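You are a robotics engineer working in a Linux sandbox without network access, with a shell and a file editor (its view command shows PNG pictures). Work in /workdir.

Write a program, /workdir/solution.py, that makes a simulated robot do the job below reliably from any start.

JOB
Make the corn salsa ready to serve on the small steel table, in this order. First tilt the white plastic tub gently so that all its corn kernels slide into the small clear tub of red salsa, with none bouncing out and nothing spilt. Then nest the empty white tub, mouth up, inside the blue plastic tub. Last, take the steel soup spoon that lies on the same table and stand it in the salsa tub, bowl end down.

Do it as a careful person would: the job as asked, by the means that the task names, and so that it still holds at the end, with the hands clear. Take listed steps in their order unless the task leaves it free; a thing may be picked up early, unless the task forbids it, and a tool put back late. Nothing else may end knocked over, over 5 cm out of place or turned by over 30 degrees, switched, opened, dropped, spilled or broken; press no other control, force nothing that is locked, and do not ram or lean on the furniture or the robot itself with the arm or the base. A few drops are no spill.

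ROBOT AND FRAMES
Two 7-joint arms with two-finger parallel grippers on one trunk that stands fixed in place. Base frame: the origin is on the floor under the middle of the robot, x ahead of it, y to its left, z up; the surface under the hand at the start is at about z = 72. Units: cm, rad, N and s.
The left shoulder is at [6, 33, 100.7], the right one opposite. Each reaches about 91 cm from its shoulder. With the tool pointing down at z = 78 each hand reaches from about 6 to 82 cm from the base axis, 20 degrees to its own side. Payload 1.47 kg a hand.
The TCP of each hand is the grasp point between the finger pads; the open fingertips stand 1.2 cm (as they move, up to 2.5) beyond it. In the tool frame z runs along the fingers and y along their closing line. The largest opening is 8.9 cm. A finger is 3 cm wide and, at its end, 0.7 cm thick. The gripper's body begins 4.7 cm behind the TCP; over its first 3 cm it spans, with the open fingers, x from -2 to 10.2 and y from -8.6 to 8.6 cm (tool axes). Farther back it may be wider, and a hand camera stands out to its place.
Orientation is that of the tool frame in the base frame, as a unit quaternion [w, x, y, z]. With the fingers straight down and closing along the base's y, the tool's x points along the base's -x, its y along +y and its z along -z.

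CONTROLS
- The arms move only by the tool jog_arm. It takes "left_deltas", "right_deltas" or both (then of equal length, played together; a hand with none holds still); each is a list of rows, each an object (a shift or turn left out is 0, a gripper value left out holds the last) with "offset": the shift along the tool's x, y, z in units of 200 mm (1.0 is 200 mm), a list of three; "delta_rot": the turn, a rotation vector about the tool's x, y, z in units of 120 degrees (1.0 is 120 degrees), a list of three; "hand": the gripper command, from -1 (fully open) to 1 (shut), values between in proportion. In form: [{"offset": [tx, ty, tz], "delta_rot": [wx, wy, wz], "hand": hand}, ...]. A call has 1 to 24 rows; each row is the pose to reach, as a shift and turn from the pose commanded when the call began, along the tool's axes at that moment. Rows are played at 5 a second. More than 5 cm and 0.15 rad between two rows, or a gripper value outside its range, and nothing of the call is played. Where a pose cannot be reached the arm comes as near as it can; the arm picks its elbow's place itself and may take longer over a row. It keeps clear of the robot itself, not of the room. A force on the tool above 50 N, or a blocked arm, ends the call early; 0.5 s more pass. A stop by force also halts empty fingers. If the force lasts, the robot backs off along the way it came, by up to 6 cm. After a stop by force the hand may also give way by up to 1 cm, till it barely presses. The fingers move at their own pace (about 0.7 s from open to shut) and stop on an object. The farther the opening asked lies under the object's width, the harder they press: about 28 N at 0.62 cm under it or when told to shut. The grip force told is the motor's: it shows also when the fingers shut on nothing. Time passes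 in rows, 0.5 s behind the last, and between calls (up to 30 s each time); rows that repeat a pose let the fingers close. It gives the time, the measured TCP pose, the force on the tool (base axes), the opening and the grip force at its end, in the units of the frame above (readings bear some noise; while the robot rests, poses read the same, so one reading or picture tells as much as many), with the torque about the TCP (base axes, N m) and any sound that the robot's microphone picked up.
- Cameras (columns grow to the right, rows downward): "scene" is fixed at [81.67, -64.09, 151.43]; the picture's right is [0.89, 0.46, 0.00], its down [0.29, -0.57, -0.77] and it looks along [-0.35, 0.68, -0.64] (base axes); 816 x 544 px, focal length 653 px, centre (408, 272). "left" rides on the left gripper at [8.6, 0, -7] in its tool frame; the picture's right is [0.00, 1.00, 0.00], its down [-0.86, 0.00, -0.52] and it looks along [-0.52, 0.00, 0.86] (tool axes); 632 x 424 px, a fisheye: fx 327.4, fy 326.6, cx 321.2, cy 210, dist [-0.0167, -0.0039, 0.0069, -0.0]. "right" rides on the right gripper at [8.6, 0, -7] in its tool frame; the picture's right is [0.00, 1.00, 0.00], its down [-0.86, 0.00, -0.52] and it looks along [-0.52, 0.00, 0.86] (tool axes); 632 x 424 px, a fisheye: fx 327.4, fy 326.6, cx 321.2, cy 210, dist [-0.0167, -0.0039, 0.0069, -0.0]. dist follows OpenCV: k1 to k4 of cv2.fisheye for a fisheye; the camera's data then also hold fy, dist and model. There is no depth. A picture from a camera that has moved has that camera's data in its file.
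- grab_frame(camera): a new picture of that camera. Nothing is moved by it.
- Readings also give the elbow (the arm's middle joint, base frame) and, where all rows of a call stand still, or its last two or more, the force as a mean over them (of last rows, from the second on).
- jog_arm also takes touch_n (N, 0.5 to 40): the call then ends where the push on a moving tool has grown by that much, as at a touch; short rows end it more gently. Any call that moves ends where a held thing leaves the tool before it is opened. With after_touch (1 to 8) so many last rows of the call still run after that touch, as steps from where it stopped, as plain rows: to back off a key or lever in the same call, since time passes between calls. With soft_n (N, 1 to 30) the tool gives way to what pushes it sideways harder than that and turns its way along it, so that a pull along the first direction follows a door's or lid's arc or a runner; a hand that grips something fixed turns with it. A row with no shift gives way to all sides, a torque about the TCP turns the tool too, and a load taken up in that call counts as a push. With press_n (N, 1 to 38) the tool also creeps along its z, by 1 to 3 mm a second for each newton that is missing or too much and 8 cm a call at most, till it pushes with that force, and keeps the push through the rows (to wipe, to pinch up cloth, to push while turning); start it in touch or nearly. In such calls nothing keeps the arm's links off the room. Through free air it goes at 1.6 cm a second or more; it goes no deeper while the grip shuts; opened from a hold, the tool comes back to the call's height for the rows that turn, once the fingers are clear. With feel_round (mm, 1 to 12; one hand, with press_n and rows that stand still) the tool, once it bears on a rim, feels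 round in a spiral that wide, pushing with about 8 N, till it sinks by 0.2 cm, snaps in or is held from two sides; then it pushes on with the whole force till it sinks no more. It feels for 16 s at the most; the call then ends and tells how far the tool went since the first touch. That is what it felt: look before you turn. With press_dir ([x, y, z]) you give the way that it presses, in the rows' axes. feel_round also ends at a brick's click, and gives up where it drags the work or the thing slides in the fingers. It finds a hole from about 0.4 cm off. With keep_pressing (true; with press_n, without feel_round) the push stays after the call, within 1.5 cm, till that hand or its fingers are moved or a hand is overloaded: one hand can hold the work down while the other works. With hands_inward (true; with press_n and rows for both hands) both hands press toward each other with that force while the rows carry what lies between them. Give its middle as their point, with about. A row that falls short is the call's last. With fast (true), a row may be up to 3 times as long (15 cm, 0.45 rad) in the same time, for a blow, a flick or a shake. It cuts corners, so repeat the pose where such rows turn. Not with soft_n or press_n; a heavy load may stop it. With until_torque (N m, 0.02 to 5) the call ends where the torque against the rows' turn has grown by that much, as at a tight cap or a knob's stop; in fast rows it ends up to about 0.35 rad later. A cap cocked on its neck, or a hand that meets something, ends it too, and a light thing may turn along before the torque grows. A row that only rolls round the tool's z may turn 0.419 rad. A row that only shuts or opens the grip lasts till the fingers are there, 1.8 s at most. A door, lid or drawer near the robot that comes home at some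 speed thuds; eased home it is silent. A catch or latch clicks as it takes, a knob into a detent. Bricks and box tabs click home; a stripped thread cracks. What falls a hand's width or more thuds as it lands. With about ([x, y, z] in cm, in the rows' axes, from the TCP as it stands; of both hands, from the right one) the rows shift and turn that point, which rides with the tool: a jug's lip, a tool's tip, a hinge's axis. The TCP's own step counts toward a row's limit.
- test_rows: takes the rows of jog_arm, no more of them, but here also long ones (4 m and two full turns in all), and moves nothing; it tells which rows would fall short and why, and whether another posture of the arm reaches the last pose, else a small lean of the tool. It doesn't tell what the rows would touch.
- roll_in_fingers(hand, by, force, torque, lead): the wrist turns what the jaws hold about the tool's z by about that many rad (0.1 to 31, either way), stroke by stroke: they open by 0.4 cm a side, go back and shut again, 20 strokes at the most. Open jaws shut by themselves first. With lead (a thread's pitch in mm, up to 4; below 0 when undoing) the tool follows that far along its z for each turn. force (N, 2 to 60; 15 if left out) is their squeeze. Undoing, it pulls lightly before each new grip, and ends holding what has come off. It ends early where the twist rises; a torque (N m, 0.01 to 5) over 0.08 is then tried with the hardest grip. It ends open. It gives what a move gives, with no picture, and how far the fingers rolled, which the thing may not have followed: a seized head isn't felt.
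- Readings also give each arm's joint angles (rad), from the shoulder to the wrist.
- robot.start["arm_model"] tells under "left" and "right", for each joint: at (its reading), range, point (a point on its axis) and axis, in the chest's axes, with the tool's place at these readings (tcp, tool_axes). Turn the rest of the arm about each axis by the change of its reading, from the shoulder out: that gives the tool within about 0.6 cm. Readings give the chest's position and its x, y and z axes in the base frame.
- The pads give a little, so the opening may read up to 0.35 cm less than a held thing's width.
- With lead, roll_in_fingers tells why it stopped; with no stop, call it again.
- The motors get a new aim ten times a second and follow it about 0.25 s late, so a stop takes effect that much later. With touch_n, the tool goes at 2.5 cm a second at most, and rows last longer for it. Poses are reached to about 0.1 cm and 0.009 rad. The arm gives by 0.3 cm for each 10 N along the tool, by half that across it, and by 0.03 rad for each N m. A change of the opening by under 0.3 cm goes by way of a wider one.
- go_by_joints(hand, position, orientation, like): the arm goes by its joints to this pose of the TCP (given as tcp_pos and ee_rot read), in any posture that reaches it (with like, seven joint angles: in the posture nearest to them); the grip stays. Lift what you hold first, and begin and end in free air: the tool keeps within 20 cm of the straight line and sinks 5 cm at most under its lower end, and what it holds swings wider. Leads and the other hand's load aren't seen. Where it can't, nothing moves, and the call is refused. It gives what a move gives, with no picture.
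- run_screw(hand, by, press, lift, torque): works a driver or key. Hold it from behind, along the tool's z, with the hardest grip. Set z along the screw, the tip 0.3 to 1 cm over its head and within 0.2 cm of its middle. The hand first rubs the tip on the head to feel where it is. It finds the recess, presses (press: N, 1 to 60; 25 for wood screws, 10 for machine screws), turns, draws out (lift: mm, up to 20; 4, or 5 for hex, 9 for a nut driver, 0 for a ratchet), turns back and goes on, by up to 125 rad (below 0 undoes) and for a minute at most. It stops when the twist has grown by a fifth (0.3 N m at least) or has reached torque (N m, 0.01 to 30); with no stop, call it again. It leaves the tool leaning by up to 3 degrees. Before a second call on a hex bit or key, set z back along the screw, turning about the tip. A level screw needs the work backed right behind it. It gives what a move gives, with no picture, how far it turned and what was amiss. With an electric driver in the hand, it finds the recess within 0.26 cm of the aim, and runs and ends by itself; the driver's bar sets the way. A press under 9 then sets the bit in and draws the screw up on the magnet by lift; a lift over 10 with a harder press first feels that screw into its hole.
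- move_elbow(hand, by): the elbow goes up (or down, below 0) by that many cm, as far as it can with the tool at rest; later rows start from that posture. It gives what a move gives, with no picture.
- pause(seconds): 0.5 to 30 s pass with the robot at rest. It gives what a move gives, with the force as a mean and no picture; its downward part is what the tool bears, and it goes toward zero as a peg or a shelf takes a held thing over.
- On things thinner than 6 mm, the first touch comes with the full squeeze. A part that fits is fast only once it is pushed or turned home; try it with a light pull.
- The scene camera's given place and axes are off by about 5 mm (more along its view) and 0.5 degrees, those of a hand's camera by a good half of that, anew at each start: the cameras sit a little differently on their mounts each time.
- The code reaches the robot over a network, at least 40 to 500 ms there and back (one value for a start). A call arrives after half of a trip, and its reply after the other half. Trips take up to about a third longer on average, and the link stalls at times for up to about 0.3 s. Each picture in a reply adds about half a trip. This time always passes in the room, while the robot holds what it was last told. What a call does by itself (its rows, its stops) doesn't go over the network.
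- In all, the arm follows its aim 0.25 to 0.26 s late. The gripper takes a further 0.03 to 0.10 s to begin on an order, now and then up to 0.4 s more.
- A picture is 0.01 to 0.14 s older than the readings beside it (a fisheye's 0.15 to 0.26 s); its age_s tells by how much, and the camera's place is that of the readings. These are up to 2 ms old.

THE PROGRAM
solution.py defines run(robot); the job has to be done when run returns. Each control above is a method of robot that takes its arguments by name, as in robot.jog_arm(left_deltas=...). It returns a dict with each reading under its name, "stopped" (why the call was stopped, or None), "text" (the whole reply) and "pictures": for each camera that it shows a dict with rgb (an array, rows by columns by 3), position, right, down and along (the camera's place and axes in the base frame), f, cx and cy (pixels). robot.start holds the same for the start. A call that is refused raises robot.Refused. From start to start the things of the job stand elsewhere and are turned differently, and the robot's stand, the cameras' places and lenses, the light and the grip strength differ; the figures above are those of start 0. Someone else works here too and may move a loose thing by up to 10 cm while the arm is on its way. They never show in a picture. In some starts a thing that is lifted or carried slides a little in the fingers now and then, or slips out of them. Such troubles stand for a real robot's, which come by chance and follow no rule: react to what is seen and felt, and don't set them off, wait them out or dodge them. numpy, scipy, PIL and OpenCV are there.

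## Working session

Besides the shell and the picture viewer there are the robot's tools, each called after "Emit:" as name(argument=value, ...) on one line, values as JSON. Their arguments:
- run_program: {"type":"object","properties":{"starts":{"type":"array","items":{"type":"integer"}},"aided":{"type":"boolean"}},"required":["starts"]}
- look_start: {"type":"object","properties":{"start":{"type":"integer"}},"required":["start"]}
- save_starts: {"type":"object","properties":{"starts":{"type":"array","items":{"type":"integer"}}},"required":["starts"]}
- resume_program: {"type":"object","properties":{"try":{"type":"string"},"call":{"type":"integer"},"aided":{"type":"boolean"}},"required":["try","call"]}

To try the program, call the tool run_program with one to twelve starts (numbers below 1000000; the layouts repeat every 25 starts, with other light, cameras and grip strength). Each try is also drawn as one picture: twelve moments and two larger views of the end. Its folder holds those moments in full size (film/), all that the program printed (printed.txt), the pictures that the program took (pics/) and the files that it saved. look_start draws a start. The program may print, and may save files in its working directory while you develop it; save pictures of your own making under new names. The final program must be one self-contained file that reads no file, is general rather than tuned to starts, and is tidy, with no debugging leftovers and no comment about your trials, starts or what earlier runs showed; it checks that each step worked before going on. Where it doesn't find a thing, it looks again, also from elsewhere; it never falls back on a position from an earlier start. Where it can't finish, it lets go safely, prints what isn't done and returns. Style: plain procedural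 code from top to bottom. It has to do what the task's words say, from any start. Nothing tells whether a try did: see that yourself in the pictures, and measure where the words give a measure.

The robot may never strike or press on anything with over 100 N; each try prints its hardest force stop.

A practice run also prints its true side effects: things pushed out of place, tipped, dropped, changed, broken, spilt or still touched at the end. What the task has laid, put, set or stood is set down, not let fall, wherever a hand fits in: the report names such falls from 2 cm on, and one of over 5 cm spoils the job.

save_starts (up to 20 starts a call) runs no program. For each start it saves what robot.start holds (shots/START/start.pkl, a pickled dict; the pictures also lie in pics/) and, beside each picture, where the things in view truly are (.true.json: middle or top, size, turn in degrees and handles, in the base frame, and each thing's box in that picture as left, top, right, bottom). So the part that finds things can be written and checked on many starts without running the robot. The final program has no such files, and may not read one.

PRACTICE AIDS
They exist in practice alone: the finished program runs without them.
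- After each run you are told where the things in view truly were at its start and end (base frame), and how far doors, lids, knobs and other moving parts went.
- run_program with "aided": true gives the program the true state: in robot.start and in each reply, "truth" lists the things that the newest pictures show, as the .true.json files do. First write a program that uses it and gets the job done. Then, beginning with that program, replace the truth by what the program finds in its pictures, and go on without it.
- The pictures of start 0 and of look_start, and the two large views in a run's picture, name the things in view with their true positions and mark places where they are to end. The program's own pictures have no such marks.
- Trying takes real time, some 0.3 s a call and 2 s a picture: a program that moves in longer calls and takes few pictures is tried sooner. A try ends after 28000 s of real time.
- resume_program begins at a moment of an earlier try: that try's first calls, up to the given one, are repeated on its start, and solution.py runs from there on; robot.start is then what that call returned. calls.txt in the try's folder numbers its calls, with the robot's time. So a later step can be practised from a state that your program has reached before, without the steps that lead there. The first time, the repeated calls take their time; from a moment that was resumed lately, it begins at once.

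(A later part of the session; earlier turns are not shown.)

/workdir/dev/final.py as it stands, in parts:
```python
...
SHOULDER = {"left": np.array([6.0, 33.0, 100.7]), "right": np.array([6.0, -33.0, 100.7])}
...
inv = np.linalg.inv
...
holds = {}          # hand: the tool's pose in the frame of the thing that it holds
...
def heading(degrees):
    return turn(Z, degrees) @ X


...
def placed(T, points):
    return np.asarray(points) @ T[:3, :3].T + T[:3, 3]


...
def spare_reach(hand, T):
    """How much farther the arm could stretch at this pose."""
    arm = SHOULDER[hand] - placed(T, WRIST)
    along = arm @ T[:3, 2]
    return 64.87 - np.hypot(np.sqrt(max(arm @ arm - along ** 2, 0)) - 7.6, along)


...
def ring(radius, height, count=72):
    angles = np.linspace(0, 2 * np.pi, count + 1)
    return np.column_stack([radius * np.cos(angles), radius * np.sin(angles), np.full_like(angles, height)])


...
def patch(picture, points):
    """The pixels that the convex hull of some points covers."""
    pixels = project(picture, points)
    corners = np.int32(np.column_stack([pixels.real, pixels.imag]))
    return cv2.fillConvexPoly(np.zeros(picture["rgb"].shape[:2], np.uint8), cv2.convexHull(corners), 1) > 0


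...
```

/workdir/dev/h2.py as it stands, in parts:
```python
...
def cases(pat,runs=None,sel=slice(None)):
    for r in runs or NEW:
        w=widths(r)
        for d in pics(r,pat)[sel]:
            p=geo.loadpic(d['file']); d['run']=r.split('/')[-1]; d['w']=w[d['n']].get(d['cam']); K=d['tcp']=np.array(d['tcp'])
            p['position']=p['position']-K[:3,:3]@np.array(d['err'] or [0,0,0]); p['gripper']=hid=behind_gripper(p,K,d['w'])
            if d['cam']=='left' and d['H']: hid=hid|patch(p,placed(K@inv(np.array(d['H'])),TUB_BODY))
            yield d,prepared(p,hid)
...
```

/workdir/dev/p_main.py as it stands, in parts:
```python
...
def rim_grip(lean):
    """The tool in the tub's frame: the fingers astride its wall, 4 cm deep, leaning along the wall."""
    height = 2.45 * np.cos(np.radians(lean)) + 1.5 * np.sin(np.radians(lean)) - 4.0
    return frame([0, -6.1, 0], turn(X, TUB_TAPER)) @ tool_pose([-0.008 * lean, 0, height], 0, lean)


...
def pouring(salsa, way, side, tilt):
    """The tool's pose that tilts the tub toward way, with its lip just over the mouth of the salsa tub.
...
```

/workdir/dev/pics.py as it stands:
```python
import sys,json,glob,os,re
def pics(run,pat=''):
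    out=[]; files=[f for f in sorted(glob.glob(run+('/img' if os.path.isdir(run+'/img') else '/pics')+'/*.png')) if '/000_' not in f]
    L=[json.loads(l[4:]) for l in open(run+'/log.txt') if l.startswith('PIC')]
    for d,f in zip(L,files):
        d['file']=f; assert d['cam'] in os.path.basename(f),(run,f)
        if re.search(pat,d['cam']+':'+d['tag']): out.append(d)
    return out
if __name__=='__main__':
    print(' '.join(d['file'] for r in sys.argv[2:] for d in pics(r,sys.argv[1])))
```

```bash
cd /workdir; cat > /tmp/u6.py <<'E'
exec(open('/workdir/dev/h2.py').read())
def lipheight(S,way,side,t):
    T=pouring(S,way,side,t)@inv(holds['left']); return placed(T,ring(6.5,0))[:,2].min()-82.2
for D in (70,77,80,83,86):
  S=np.r_[(SHOULDER['left']+D*heading(-38))[:2],82.2]; print('D',D)
  for grasp,slide in ((35,0),(35,12),(35,22),(45,0),(45,12)):
    holds['left']=rim_grip(grasp-slide); line='  lean %d-%2d'%(grasp,slide)
    for side in (25,15,5):
        f=lambda w,ts:min(spare_reach('left',pouring(S,-38+w,side,t)) for t in ts)
        w0=137-grasp+slide; best=max(range(80,150,4),key=lambda w:f(w,range(80,131,10)))
        line+=' | side%2d 40:%5.1f 66:%5.1f 80:%5.1f 126:%5.1f fixedway %5.1f best %3d %5.1f lip %.1f'%(side,f(w0,[40]),f(w0,[66]),f(w0,[80]),f(w0,[126]),f(137-grasp,range(80,131,10)),best-w0,f(best,range(80,131,10)),lipheight(S,-38+w0,side,120)) if side!=15 else ''
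    print(line)
E
python3 /tmp/u6.py
```

```text
D 70
  lean 35- 0 | side25 40:  7.4 66: 10.9 80: 12.0 126: 10.7 fixedway  10.3 best  38  14.9 lip 1.0 | side 5 40: 12.4 66: 15.3 80: 16.1 126: 14.8 fixedway  14.9 best  18  17.4 lip 1.0
  lean 35-12 | side25 40:  3.3 66:  8.9 80: 11.0 126: 11.6 fixedway   6.3 best  34  14.7 lip 1.0 | side 5 40:  7.7 66: 12.9 80: 14.8 126: 15.5 fixedway  10.5 best  22  16.5 lip 1.3
  lean 35-22 | side25 40:  0.7 66:  7.8 80: 10.5 126: 12.5 fixedway   2.6 best  24  14.2 lip 1.1 | side 5 40:  4.1 66: 11.1 80: 13.7 126: 15.9 fixedway   6.4 best  24  15.8 lip 2.2
  lean 45- 0 | side25 40: 11.4 66: 12.9 80: 13.1 126: 10.0 fixedway   9.5 best  28  15.2 lip 1.0 | side 5 40: 16.3 66: 17.3 80: 17.2 126: 14.1 fixedway  14.1 best  16  18.3 lip 1.0
  lean 45-12 | side25 40:  6.7 66: 10.5 80: 11.8 126: 10.8 fixedway   5.1 best  40  14.9 lip 1.0 | side 5 40: 11.6 66: 14.9 80: 15.9 126: 14.9 fixedway  10.0 best  20  17.2 lip 1.0
D 77
  lean 35- 0 | side25 40:  0.6 66:  4.0 80:  5.1 126:  4.2 fixedway   3.9 best  38   7.9 lip 1.0 | side 5 40:  5.5 66:  8.3 80:  9.1 126:  8.3 fixedway   8.3 best  18  10.4 lip 1.0
  lean 35-12 | side25 40: -3.6 66:  2.0 80:  4.1 126:  5.2 fixedway  -0.1 best  34   7.7 lip 1.0 | side 5 40:  0.9 66:  6.0 80:  7.8 126:  8.9 fixedway   4.0 best  22   9.5 lip 1.3
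  lean 35-22 | side25 40: -6.2 66:  0.8 80:  3.6 126:  6.0 fixedway  -3.8 best  24   7.2 lip 1.1 | side 5 40: -2.7 66:  4.1 80:  6.8 126:  9.3 fixedway   0.0 best  24   8.8 lip 2.2
  lean 45- 0 | side25 40:  4.6 66:  6.0 80:  6.2 126:  3.5 fixedway   3.1 best  28   8.2 lip 1.0 | side 5 40:  9.4 66: 10.3 80: 10.3 126:  7.6 fixedway   7.6 best  16  11.3 lip 1.0
  lean 45-12 | side25 40: -0.2 66:  3.6 80:  4.9 126:  4.4 fixedway  -1.3 best  40   7.9 lip 1.0 | side 5 40:  4.8 66:  7.9 80:  8.9 126:  8.4 fixedway   3.5 best  20  10.2 lip 1.0
D 80
  lean 35- 0 | side25 40: -2.3 66:  1.0 80:  2.1 126:  1.4 fixedway   1.1 best  38   4.9 lip 1.0 | side 5 40:  2.6 66:  5.3 80:  6.1 126:  5.4 fixedway   5.5 best  18   7.4 lip 1.0
  lean 35-12 | side25 40: -6.5 66: -1.0 80:  1.2 126:  2.3 fixedway  -2.9 best  34   4.7 lip 1.0 | side 5 40: -2.1 66:  3.0 80:  4.8 126:  6.1 fixedway   1.2 best  22   6.5 lip 1.3
  lean 35-22 | side25 40: -9.1 66: -2.1 80:  0.6 126:  3.2 fixedway  -6.6 best  24   4.2 lip 1.1 | side 5 40: -5.7 66:  1.1 80:  3.8 126:  6.5 fixedway  -2.8 best  24   5.8 lip 2.2
  lean 45- 0 | side25 40:  1.7 66:  3.0 80:  3.2 126:  0.6 fixedway   0.3 best  28   5.2 lip 1.0 | side 5 40:  6.4 66:  7.3 80:  7.3 126:  4.8 fixedway   4.8 best  16   8.3 lip 1.0
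  lean 45-12 | side25 40: -3.1 66:  0.6 80:  1.9 126:  1.5 fixedway  -4.0 best  40   4.9 lip 1.0 | side 5 40:  1.8 66:  4.9 80:  5.9 126:  5.5 fixedway   0.7 best  20   7.2 lip 1.0
D 83
  lean 35- 0 | side25 40: -5.3 66: -2.0 80: -0.9 126: -1.4 fixedway  -1.7 best  38   1.9 lip 1.0 | side 5 40: -0.4 66:  2.3 80:  3.2 126:  2.6 fixedway   2.6 best  18   4.4 lip 1.0
  lean 35-12 | side25 40: -9.4 66: -3.9 80: -1.8 126: -0.5 fixedway  -5.7 best  34   1.7 lip 1.0 | side 5 40: -5.0 66: -0.0 80:  1.8 126:  3.2 fixedway  -1.6 best  22   3.5 lip 1.3
  lean 35-22 | side25 40:-12.1 66: -5.1 80: -2.3 126:  0.3 fixedway  -9.4 best  24   1.2 lip 1.1 | side 5 40: -8.6 66: -1.9 80:  0.8 126:  3.6 fixedway  -5.6 best  24   2.8 lip 2.2
  lean 45- 0 | side25 40: -1.2 66:  0.0 80:  0.2 126: -2.2 fixedway  -2.6 best  28   2.2 lip 1.0 | side 5 40:  3.4 66:  4.3 80:  4.3 126:  1.9 fixedway   1.9 best  16   5.3 lip 1.0
  lean 45-12 | side25 40: -6.0 66: -2.4 80: -1.0 126: -1.3 fixedway  -6.8 best  40   1.9 lip 1.0 | side 5 40: -1.2 66:  1.9 80:  2.9 126:  2.7 fixedway  -2.1 best  20   4.2 lip 1.0
D 86
  lean 35- 0 | side25 40: -8.2 66: -5.0 80: -3.8 126: -4.3 fixedway  -4.6 best  38  -1.1 lip 1.0 | side 5 40: -3.3 66: -0.7 80:  0.2 126: -0.3 fixedway  -0.2 best  18   1.4 lip 1.0
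  lean 35-12 | side25 40:-12.4 66: -6.9 80: -4.8 126: -3.3 fixedway  -8.5 best  34  -1.2 lip 1.0 | side 5 40: -8.0 66: -3.0 80: -1.1 126:  0.3 fixedway  -4.4 best  22   0.5 lip 1.3
  lean 35-22 | side25 40:-15.0 66: -8.1 80: -5.3 126: -2.5 fixedway -12.2 best  24  -1.8 lip 1.1 | side 5 40:-11.6 66: -4.8 80: -2.2 126:  0.7 fixedway  -8.4 best  24  -0.2 lip 2.2
  lean 45- 0 | side25 40: -4.2 66: -2.9 80: -2.7 126: -5.1 fixedway  -5.4 best  28  -0.8 lip 1.0 | side 5 40:  0.5 66:  1.3 80:  1.3 126: -1.0 fixedway  -1.0 best  16   2.3 lip 1.0
  lean 45-12 | side25 40: -9.0 66: -5.3 80: -4.0 126: -4.1 fixedway  -9.6 best  40  -1.1 lip 1.0 | side 5 40: -4.1 66: -1.1 80: -0.1 126: -0.2 fixedway  -4.9 best  20   1.2 lip 1.0
```

```bash
cd /workdir; grep -v "^PIC" runs/020_start86/log.txt | grep -B3 -A3 "REFUSED\| go_ right" | cut -c1-170 | tail -32; cat > /tmp/u7.py <<'E'
exec(open('/workdir/dev/h2.py').read())
out={}
for d,p in cases('left:(pour_corn|take_tub<pour_corn|nest_tub)$'):
    if not d['H']: continue
    T=d['tcp']@inv(np.array(d['H']))
    inside = patch(p, placed(T, ring(6.0, 0))) & ~p["gripper"]
    y = cv2.GaussianBlur(p["shades"][..., 0] - p["shades"][..., 2], (0, 0), 2)[inside]
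    out.setdefault(d['run'][-2:],[]).append(int((y > np.percentile(y, 30) + 0.16).sum()))
for k,v in out.items(): print(k,v)
E
python3 /tmp/u7.py
```

```text
1 jog right 2.1 [37.98, -30.06, 112.09] w 8.89 q [0.9, -0.6, -0.5, 2.1, -0.3, 1.6, -2.7] elb [-1, -45, 127] F [0.6, 0.5, -0.5] ready_hand<get_ready 
2 jog right 7.7 [43.94, -26.96, 102.94] w 8.89 q [0.4, -0.5, -0.3, 2.4, 0.1, 1.0, -0.7] elb [-3, -38, 129] F [-0.8, 0.0, 0.1] swing<ready_hand<get_ready 
3 jog right 10.5 [46.05, -26.01, 99.95] w 8.89 q [0.1, -0.5, 0.1, 2.6, -0.0, 0.7, 0.2] elb [-4, -34, 129] F [0.2, 0.1, 0.5] swing<ready_hand<get_ready 
4 go_ right 11.6 [45.96, -26.0, 99.99] w 8.89 q [0.2, -0.5, 0.0, 2.6, -0.1, 0.7, 0.2] elb [-4, -34, 129] F [-0.1, 0.4, -0.2] change_posture<ready_hand<get_ready 
5 jog right 13.2 [45.95, -26.0, 99.98] w 8.89 q [0.2, -0.5, 0.0, 2.6, -0.1, 0.7, 0.2] elb [-4, -34, 129] F [-0.1, 0.6, 0.1] ready_hand<get_ready 
  calib [0.52] [-0.36  0.01  0.12]
7 jog right 17.0 [34.11, -58.04, 106.2] w 8.89 q [-0.3, -0.7, -0.3, 2.5, -0.3, 1.0, 0.2] elb [-9, -30, 126] F [-0.1, 0.0, -0.2] get_ready 
--
67 jog right 169.6 [38.01, -21.99, 102.02] w 8.89 q [-0.1, -0.7, 0.5, 2.5, -0.0, 1.1, 1.1] elb [-8, -29, 126] F [0.1, 0.0, 0.2] take_spoon<stand_spoon 
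68 jog right 172.0 [38.01, -21.99, 102.01] w 2.89 q [-0.1, -0.7, 0.5, 2.5, -0.0, 1.1, 1.1] elb [-9, -29, 126] F [0.4, -1.2, 0.1] take_spoon<stand_spoon 
69 jog right 175.2 [48.05, -29.96, 107.9] w 2.89 q [0.2, -0.7, -0.1, 2.7, -0.2, 0.4, 0.1] elb [-9, -36, 126] F [-0.4, -0.5, -0.8] bend_wrist<take_spoon<stand_spoon 
70 go_ right 179.2 [47.95, -30.0, 107.99] w 2.89 q [0.8, -0.4, -0.5, 2.2, 2.5, -0.7, 0.6] elb [2, -41, 129] F [1.1, -0.3, 0.0] change_posture<bend_wrist<take_spoon<stand_
71 jog right 182.4 [35.45, -26.82, 88.6] w 2.89 q [0.8, -0.1, -0.5, 2.4, 2.9, -0.7, 0.8] elb [9, -33, 130] F [-0.2, 0.2, -0.7] take_spoon<stand_spoon 
  likeness 0.48 [ 38.7 -28.   72.2] -18 [[[38.9, -28.0, 72.9], 0, -19.0]]
73 jog right 184.5 [35.24, -26.76, 82.63] w 2.89 q [0.8, 0.0, -0.5, 2.4, 3.0, -0.5, 0.8] elb [12, -30, 130] F [0.8, -0.7, 0.7] take_spoon<stand_spoon 
--
  likeness 0.00 [ 39.2 -27.9  72. ] -20 [[[45.1, -23.5, 72.9], 17, -7.0]]
77 jog right 193.0 [35.14, -26.75, 98.93] w 2.89 q [0.7, -0.2, -0.3, 2.2, 2.9, -1.0, 0.8] elb [6, -35, 131] F [-0.2, 1.1, 0.2] back_off 
78 jog right 195.7 [47.91, -29.97, 108.03] w 2.89 q [0.7, -0.4, -0.4, 2.2, 2.6, -0.6, 0.5] elb [2, -39, 130] F [-0.2, -0.5, 0.6] bend_wrist<take_spoon<stand_spoon 
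79 go_ right 199.0 [48.0, -30.03, 107.96] w 2.89 q [-0.3, -0.7, 0.3, 2.7, 0.5, 0.4, -0.4] elb [-9, -27, 125] F [-0.6, 0.4, 0.1] change_posture<bend_wrist<take_spoon<stand
80 jog right 201.2 [48.02, -30.02, 107.99] w 8.88 q [-0.3, -0.7, 0.3, 2.7, 0.5, 0.4, -0.4] elb [-9, -27, 125] F [0.1, -0.5, -0.4] search_spoon<take_spoon<stand_spoon 
81 jog right 203.7 [44.1, -19.91, 94.12] w 8.88 q [-0.4, -0.5, 0.8, 2.5, 0.4, 0.7, 0.1] elb [-2, -26, 128] F [0.1, 0.3, 0.2] search_spoon<take_spoon<stand_spoon 
83 jog right 206.0 [41.89, -27.04, 89.91] w 8.88 q [-0.3, -0.6, 0.6, 2.9, 0.5, 0.4, -0.2] elb [-5, -27, 127] F [0.1, 0.2, -0.1] search_spoon<take_spoon<stand_spoon 
--
89 jog right 219.7 [38.07, -22.05, 102.06] w 8.88 q [-0.6, -1.0, 0.8, 2.5, 0.4, 1.2, 0.8] elb [-10, -18, 120] F [0.0, -0.5, -0.8] take_spoon<stand_spoon 
90 jog right 221.9 [38.06, -22.05, 102.04] w 2.85 q [-0.6, -1.0, 0.8, 2.5, 0.4, 1.2, 0.8] elb [-10, -18, 120] F [0.2, -0.1, -0.2] take_spoon<stand_spoon 
91 jog right 225.2 [47.93, -29.97, 107.92] w 2.85 q [-0.2, -0.7, 0.3, 2.7, 0.5, 0.4, -0.3] elb [-9, -28, 126] F [0.5, 0.2, 0.7] bend_wrist<take_spoon<stand_spoon 
REFUSED go_by_joints it found no way there; nothing moved
93 go_ right 230.3 [47.98, -30.0, 107.96] w 2.85 q [-0.2, -0.4, 0.2, 2.1, -2.9, -0.6, -0.2] elb [1, -31, 130] F [-0.3, 0.3, 0.0] change_posture<bend_wrist<take_spoon<stan
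94 jog right 233.6 [41.45, -22.93, 88.78] w 2.85 q [-1.6, -0.4, 1.7, 2.1, -2.7, -0.8, -0.0] elb [12, -22, 128] F [0.2, -0.7, -0.5] take_spoon<stand_spoon 
  likeness 0.34 [ 44.9 -23.5  72.3] -8 [[[45.1, -23.5, 72.9], 17, -7.0]]
96 jog right 235.8 [41.23, -22.97, 82.68] w 2.85 q [-1.8, -0.4, 1.9, 2.2, -2.5, -0.7, -0.2] elb [14, -21, 127] F [0.3, 0.1, -0.1] take_spoon<stand_spoon 
75 [10048, 10070, 13247, 11333, 10041, 9593, 1556, 0, 0, 0, 0, 0]
76 [11304, 10579, 13343, 12817, 11607, 10442, 1946, 1124, 0, 65, 0, 0]
77 [9618, 9151, 11888, 12102, 10419, 10455, 1034, 0, 0, 117, 0, 0]
78 [9603, 10480, 13328, 14287, 12449, 9906, 3140, 0, 0, 0, 0, 0]
79 [11158, 11001, 12944, 11877, 10715, 10142, 2409, 1016, 0, 0, 0, 0]
80 [12237, 12589, 15211, 11195, 11089, 11139, 1510, 460, 0, 0, 115, 0]
81 [10911, 11534, 15059, 15220, 11348, 11182, 2412, 0, 0, 24, 0, 0]
82 [10578, 11000, 14306, 13909, 10905, 10541, 2039, 2079, 0, 0, 0, 0]
83 [11237, 10969, 14689, 14794, 12595, 10374, 1639, 0, 0, 0, 0, 0]
84 [11829, 11669, 12897, 9668, 9460, 8680, 3046, 1492, 0, 0, 0, 0]
85 [11220, 12042, 14261, 13669, 12109, 11536, 1500, 0, 0, 0, 0, 0]
86 [10090, 9614, 12909, 14125, 11847, 11031, 1459, 0, 0, 0, 0, 0]
87 [10372, 10984, 13004, 13375, 11712, 9891, 5207, 669, 0, 0, 0, 0]
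88 [10941, 12088, 12026, 11920, 12270, 15739, 15407, 12202, 11622, 5139, 0, 0, 3, 0, 0]
89 [11742, 11365, 13166, 13313, 11416, 10594, 3472, 1618, 0, 0, 0, 0]
```

```bash
cd /workdir/dev; ls; cat build.sh; cat p_head.py
```

```text
base.py
brief.sh
build.sh
digest.py
e1.py
e2.py
e3.py
e4.py
e5.py
e6.py
e7.py
e8.py
e9.py
final.py
geo.py
h2.py
harness.py
keep.sh
log.txt
mont.py
p_eyes.py
p_eyes_old.py
p_head.py
p_head_old.py
p_log.py
p_main.py
pics.py
pourcheck.py
pourcheck2.py
reach.py
showlog.py
t_spoon.py
#!/bin/bash
cd /workdir/dev; cat p_head.py p_eyes.py p_main.py > final.py; cat final.py "$@" > ../solution.py; python3 -m pyflakes final.py 2>/dev/null; python3 -c "compile(open('../solution.py').read(),'s','exec')"; wc -l final.py
"""Pour the corn into the salsa, nest the white tub in the blue one, stand the spoon in the salsa.

The left hand works the white tub and the right hand the spoon. Things are found by laying their
outlines on the edges in the pictures of the hand cameras. Lengths are in cm, angles in degrees.
"""
import cv2
import numpy as np
from scipy.spatial.transform import Rotation

# A tub's frame lies in the middle of its mouth, with z out of it.
TABLE = 72.0
TUB_RIM, TUB_FOOT, TUB_HEIGHT, TUB_TAPER = 6.5, 5.0, 9.0, 9.5
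NESTED_RISE = 3.1
SALSA_RIM, SALSA_HEIGHT = 4.9, 10.2
# The spoon's frame lies on the table under its middle, with x toward the bowl.
SPOON_TIP = np.array([8.85, 0.0, 1.1])

SHOULDER = {"left": np.array([6.0, 33.0, 100.7]), "right": np.array([6.0, -33.0, 100.7])}
WRIST = np.array([0.0, 0.0, -24.7])
WIDE_OPEN = 8.9
ATTEMPTS = 8

X, Y, Z = np.eye(3)
inv = np.linalg.inv

readings = {}       # the robot's latest readings
camera_errors = {}  # hand: how far the given place of its camera is off, in the tool's axes
places = {}         # thing: the frame in which it last stood
holds = {}          # hand: the tool's pose in the frame of the thing that it holds
misses = []         # (kind, frame): where the spoon proved not to be, or a hand met something
CARGO = {"left": "white tub", "right": "spoon"}


class Setback(Exception):
    """A check failed: the step has to be begun again."""


# ---------------------------------------------------------------- geometry

def turn(axis, degrees):
    return Rotation.from_rotvec(np.asarray(axis) * np.radians(degrees)).as_matrix()


def heading(degrees):
    return turn(Z, degrees) @ X


def azimuth(vector):
    return np.degrees(np.arctan2(vector[1], vector[0]))


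def wrapped(degrees):
    return (degrees + 180) % 360 - 180


def frame(position, axes=np.eye(3)):
    T = np.eye(4)
    T[:3, :3], T[:3, 3] = axes, position
    return T


def raised(T, height):
    return frame(height * Z) @ T


def placed(T, points):
    return np.asarray(points) @ T[:3, :3].T + T[:3, 3]


def apart(A, B):
    """The distance and the angle between two frames."""
    return np.linalg.norm(A[:3, 3] - B[:3, 3]), np.degrees(Rotation.from_matrix(A[:3, :3].T @ B[:3, :3]).magnitude())


def blend(A, B, share):
    twist = Rotation.from_matrix(A[:3, :3].T @ B[:3, :3]).as_rotvec()
    return frame(A[:3, 3] + share * (B[:3, 3] - A[:3, 3]), A[:3, :3] @ Rotation.from_rotvec(share * twist).as_matrix())


def bearing(hand, point):
    """The direction in which a shoulder sees a point."""
    return azimuth(point - SHOULDER[hand])


def tool_pose(position, yaw, lean):
    """Fingers down, camera on the side of yaw, then the fingers raised by lean toward that side."""
    return frame(position, turn(Z, yaw) @ turn(Y, -lean) @ np.diag([1.0, -1.0, -1.0]))


def spare_reach(hand, T):
    """How much farther the arm could stretch at this pose."""
    arm = SHOULDER[hand] - placed(T, WRIST)
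    along = arm @ T[:3, 2]
    return 64.87 - np.hypot(np.sqrt(max(arm @ arm - along ** 2, 0)) - 7.6, along)


# ---------------------------------------------------------------- moving

def tcp(hand):
    w, x, y, z = readings[hand + "_ee_rot"]
    return frame(readings[hand + "_tcp_pos"], Rotation.from_quat([x, y, z, w]).as_matrix())


def opening(hand):
    return readings[hand + "_grip_width"]


def carried(hand):
    """The frame of the thing in a hand."""
    return tcp(hand) @ inv(holds[hand])


def set_fingers(robot, hand, width):
    """Open the fingers to a width; 0 shuts them with full force."""
    readings.update(robot.jog_arm(**{hand + "_deltas": [{"hand": 1 - 2 * width / WIDE_OPEN}] * 4}))


def check_grip(robot, hand):
    if "left the tool" in (readings["stopped"] or ""):
        set_fingers(robot, hand, 0)
        readings["stopped"] = f"the {CARGO[hand]} shifted in the fingers"
    if opening(hand) < 0.4:
        del holds[hand], places[CARGO[hand]]
        raise Setback(f"the {CARGO[hand]} is not in the fingers")


def move(robot, hand, *goals, step=3.5, angle=6.0, **touch):
    """Go straight from pose to pose, by at most step and angle a row. True if it ended at a touch."""
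    path = [tcp(hand)]
    for goal in goals:
        start = path[-1]
        count = int(np.ceil(max(1, *np.divide(apart(start, goal), (step, angle)))))
        path += [blend(start, goal, (row + 1) / count) for row in range(count)]
    path = path[1:] if touch else path[1:] + path[-1:] * 2
    for first in range(0, len(path), 24):
        batch = path[first:first + 24]
        shifts = [inv(tcp(hand)) @ T for T in batch]
        rows = [{"offset": (D[:3, 3] / 20).tolist(),
                 "delta_rot": (Rotation.from_matrix(D[:3, :3]).as_rotvec(degrees=True) / 120).tolist()}
                for D in shifts]
        readings.update(robot.jog_arm(**{hand + "_deltas": rows}, **touch))
        if hand in holds:
            check_grip(robot, hand)
        if touch and "as much as was asked" in (readings["stopped"] or ""):
            return True
        distance, twist = apart(tcp(hand), batch[-1])
        if readings["stopped"] or distance > 1.0 or twist > 2.5:
            raise Setback(readings["stopped"] or f"the {hand} hand fell short")
    return False


def swing(robot, hand, goal):
    """Move to a pose, turning about the vertical the way that the last joint has room for."""
    def yaw_to_arm(T):
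        return azimuth(T[:3, 1]) + 90 - bearing(hand, T[:3, 3])

    start = tcp(hand)
    joint = np.degrees(readings[hand + "_joint angles"][6]) * (1 if hand == "left" else -1)
    yaw = (wrapped(yaw_to_arm(goal)) - joint - wrapped(yaw_to_arm(start) - joint)
           + bearing(hand, goal[:3, 3]) - bearing(hand, start[:3, 3]))
    unturned = frame(goal[:3, 3], turn(Z, -yaw) @ goal[:3, :3])
    stages = []
    for share in np.linspace(0, 1, 2 + int(abs(yaw) / 60))[1:]:
        T = blend(start, unturned, share)
        stages.append(frame(T[:3, 3], turn(Z, share * yaw) @ T[:3, :3]))
    move(robot, hand, *stages)


def change_posture(robot, hand, goal, *postures):
    """Go by the joints to a pose, in the first of some postures that the arm can take."""
    x, y, z, w = Rotation.from_matrix(goal[:3, :3]).as_quat()
    for like in postures:
        try:
            readings.update(robot.go_by_joints(hand=hand, position=goal[:3, 3].tolist(),
                                               orientation=[w, x, y, z], like=like))
            return
        except robot.Refused:
            continue


def back_off(robot, hand):
    """Rise clear of everything on the table, with the fingers apart if they are empty."""
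    if hand not in holds and opening(hand) < 2:
        set_fingers(robot, hand, 2.9)
    height = TABLE + (22 if hand == "left" else 27) - tcp(hand)[2, 3]
    if height > 0:
        move(robot, hand, raised(tcp(hand), height), step=1.5)
```

```bash
cd /workdir/dev; cat p_eyes.py
```

```text
# ---------------------------------------------------------------- outlines

def ring(radius, height, count=72):
    angles = np.linspace(0, 2 * np.pi, count + 1)
    return np.column_stack([radius * np.cos(angles), radius * np.sin(angles), np.full_like(angles, height)])


def strokes(*lines):
    """An outline: the pairs of neighbouring points along some lines."""
    return np.concatenate([np.stack([line[:-1], line[1:]], axis=1) for line in lines])


def handle_side():
    along = [-8.85, -7.0, -5.0, -3.0, 0.0, 2.0, 3.2, 4.3]
    heights = [0.3, 0.2, 0.45, 0.85, 1.4, 1.7, 1.55, 1.2]
    half_widths = [0.55, 0.55, 0.51, 0.44, 0.32, 0.25, 0.25, 0.27]
    x = np.linspace(-8.3, 3.7, 25)
    side = np.column_stack([x, np.interp(x, along, half_widths), np.interp(x, along, heights)])
    return strokes(side, ring(0.55, 0.3, 16)[4:9] - 8.3 * X)


def finger_outline():
    """Edges and screws of the fully open fingers, in the tool's frame."""
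    ends = [([1.64, 5.17, 0.83], [1.64, 5.19, -0.52]), ([1.64, 5.25, -0.77], [1.64, 5.27, -2.77]),
            ([1.64, 4.65, 0.95], [1.64, 5.1, 0.95]), ([1.64, 4.7, 0.43], [1.64, 4.68, -2.47]),
            ([1.34, 4.45, 0.96], [-1.16, 4.45, 0.96]), ([-1.41, 4.45, 0.63], [-1.41, 4.45, -2.67])]
    lines = [np.linspace(a, b, 9) for a, b in ends]
    lines += [ring(radius, 1.64, 12)[:, ::-1] + [0, 5.42, -3.52] for radius in (0.28, 0.45)]
    return strokes(*lines, *[line * [1, -1, 1] for line in lines])


FINGERS = finger_outline()
HANDLE = [handle_side(), handle_side() * [1, -1, 1]]
BOWL = strokes(ring(1, 1.15, 32) * [2.42, 2.25, 1] + 6.55 * X)
SPOON = HANDLE + [BOWL]
WHOLE_TUB = strokes(ring(6.64, -0.05), ring(6.27, 0.2), ring(6.12, -0.6), ring(5.03, -8.8))
TUB_BODY = np.vstack([ring(6.9, 0), ring(5.3, -TUB_HEIGHT)])
# Each tub's circle (its rim, or the edge of the salsa), the height of its mouth, and the doubt in the circle's height.
TUBS = {"white tub": (ring(6.65, 0), TABLE + TUB_HEIGHT, 0.05),
        "blue tub": (ring(6.65, 0), TABLE + TUB_HEIGHT, 0.05),
        "salsa": (ring(4.33, -2.1), TABLE + SALSA_HEIGHT, 0.25)}


# ---------------------------------------------------------------- seeing

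def project(picture, points):
    """Where points of the room show in a picture, as column + 1j * row."""
    offset = points - picture["position"]
    across, depth = offset @ picture["right"] + 1j * (offset @ picture["down"]), offset @ picture["along"]
    if picture.get("model") == "fisheye":
        angle = np.arctan2(abs(across), depth)
        across *= angle * np.polyval(np.r_[picture["dist"][::-1], 1], np.minimum(angle, 1.3) ** 2) / (abs(across) + 1e-9)
    else:
        across /= np.maximum(depth, 1e-3)
    return picture["cx"] + picture["f"] * across.real + 1j * (picture["cy"] + picture.get("fy", picture["f"]) * across.imag)


def sample(image, pixels):
    return cv2.remap(image, np.float32(np.atleast_2d(pixels.real)), np.float32(np.atleast_2d(pixels.imag)), cv2.INTER_LINEAR)


def patch(picture, points):
    """The pixels that the convex hull of some points covers."""
    pixels = project(picture, points)
    corners = np.int32(np.column_stack([pixels.real, pixels.imag]))
    return cv2.fillConvexPoly(np.zeros(picture["rgb"].shape[:2], np.uint8), cv2.convexHull(corners), 1) > 0


def behind_gripper(picture, T, width):
    """The part of a hand's picture that its own gripper or the rim of the lens hides."""
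    rows, columns = np.indices(picture["rgb"].shape[:2])
    hidden = (rows > 400) | (np.hypot(columns - picture["cx"], rows - picture["cy"]) > 340)
    pad, tip = width / 2, 2.5 - 1.35 * (width / 8.9) ** 3
    finger = [(pad - 0.12, tip), (pad + 0.95, tip), (pad + 1.3, tip - 1.8), (pad + 1.3, tip - 4.8), (pad - 0.12, tip - 4.8)]
    link = [(pad, tip - 4.5), (pad + 1.6, tip - 3.9), (pad + 3.4, tip - 6.0), (7.2, -5.0), (pad + 0.5, -5.5)]
    for side in (1, -1):
        for section in (finger, link):
            hidden |= patch(picture, placed(T, [[x, side * y, z] for x in (1.7, -1.6) for y, z in section]))
    return hidden


def edge_field(shades, clear):
    """Sharp edges and thin lines as vectors at twice their angle, so that light and dark count alike."""
    smooth = cv2.GaussianBlur(shades, (0, 0), 0.8)
    slopes = (cv2.Sobel(smooth, -1, 1, 0) + 1j * cv2.Sobel(smooth, -1, 0, 1)) / 8
    xx, xy, yy = (cv2.Sobel(smooth, -1, order, 2 - order) / 4 for order in (2, 1, 0))
    edges = -(slopes ** 2 + 1.8 * (xx - yy + 2j * xy) * (xx + yy)).mean(axis=2)
    power = abs(edges) + 1e-12
    ridge = np.maximum(power - 0.9 * cv2.GaussianBlur(power, (0, 0), 3), 0)
    edges *= ridge / power / (cv2.dilate(ridge, None) + 0.006 ** 2)
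    edges *= cv2.erode(np.uint8(clear > 0.99), None, iterations=2)
    return np.float32(np.dstack([edges.real, edges.imag]))


def prepared(picture, hidden):
    shades, clear = np.log(np.float32(picture["rgb"]) + 10), np.float32(~hidden)
    return dict(picture, shades=shades, clear=clear, edges=edge_field(shades, clear))


def agreement(pictures, outline, frames, blur):
    """How well an outline lies on edges, summed over its strokes and the pictures, for each of many frames."""
    points = np.einsum("nij,skj->nski", frames[:, :3, :3], outline, optimize=True) + frames[:, None, None, :3, 3]
    total = 0
    for picture in pictures:
        pixels = project(picture, points)
        way = (pixels[..., 1] - pixels[..., 0]) ** 2
        edges = sample(cv2.GaussianBlur(picture["edges"], (0, 0), blur), pixels.mean(axis=2))
        total += ((edges[..., 0] * way.real + edges[..., 1] * way.imag) / (abs(way) + 1e-9)).sum(axis=1)
    return total


def quality(pictures, outline, T):
    """The mean agreement of the strokes in view: near 0 on clutter, at most 1."""
    seen = sum(sample(picture["clear"], project(picture, placed(T, outline[:, 0]))).sum() for picture in pictures)
    return agreement(pictures, outline, T[None], 0.7)[0] / max(seen, 0.5 * len(outline) * len(pictures))


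def fit(pictures, outline, guess, spread, blurs=(4, 3, 2, 1.4, 1, 0.7, 0.5)):
    """Shift and turn a frame until its outline lies on edges; spread gives the doubt in cm and degrees."""
    random = np.random.default_rng(0)
    middle, scatter = np.zeros(6), np.diag(np.square(spread, dtype=float))
    for blur in blurs:
        tries = random.multivariate_normal(middle, scatter, 400)
        frames = np.tile(np.eye(4), (len(tries), 1, 1))
        frames[:, :3, :3] = Rotation.from_rotvec(np.radians(tries[:, 3:])).as_matrix()
        frames[:, :3, 3] = tries[:, :3]
        order = np.argsort(-agreement(pictures, outline, guess @ frames, blur))[:16]
        middle, scatter = tries[order].mean(axis=0), 1.5 * np.cov(tries[order].T) + 0.04 * scatter
    return guess @ frames[order[0]]


def sweep(pictures, parts, height, centre, reach, yaws=(0,), count=8, cell=0.12):
    """The likeliest frames of a thing that stands level at a known height, within reach of a centre."""
    margin, size = int(10 / cell), int(2 * reach / cell)
    ticks = (np.arange(size + 2 * margin) - margin) * cell - reach
    x, y = np.meshgrid(centre[0] + ticks, centre[1] + ticks)
    planes = {}
    for level in set(np.round(np.concatenate(parts)[:, 0, 2] / 0.4)):
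        edges = 0
        for picture in pictures:
            pixels = project(picture, np.dstack([x, y, np.full_like(x, height + 0.4 * level)]))
            edges += edge_field(sample(picture["shades"], pixels), sample(picture["clear"], pixels))
        planes[level] = cv2.split(cv2.GaussianBlur(edges, (0, 0), 1.0))

    def scores(outline, yaw):
        total = np.zeros((size, size), np.float32)
        for a, b in outline @ turn(Z, yaw).T:
            column, row = margin + np.int32(np.round((a + b)[:2] / 2 / cell))
            way = np.exp(2j * np.arctan2(b[1] - a[1], b[0] - a[0]))
            for edges, weight in zip(planes[np.round(a[2] / 0.4)], (way.real, way.imag)):
                total = cv2.scaleAdd(edges[row:row + size, column:column + size], weight, total)
        return np.maximum(total, 0)

    best, best_yaw = np.zeros((2, size, size), np.float32)
    for yaw in yaws:
        score = np.prod([scores(outline, yaw) for outline in parts], axis=0)
        best_yaw[score > best] = yaw
        best = np.maximum(best, score)
    rows, columns = np.nonzero((best == cv2.dilate(best, np.ones((15, 15)))) & (best > 0))
    order = np.argsort(-best[rows, columns])[:count]
    return [frame([x[0, column + margin], y[row + margin, 0], height], turn(Z, best_yaw[row, column]))
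            for row, column in zip(rows[order], columns[order])]
```

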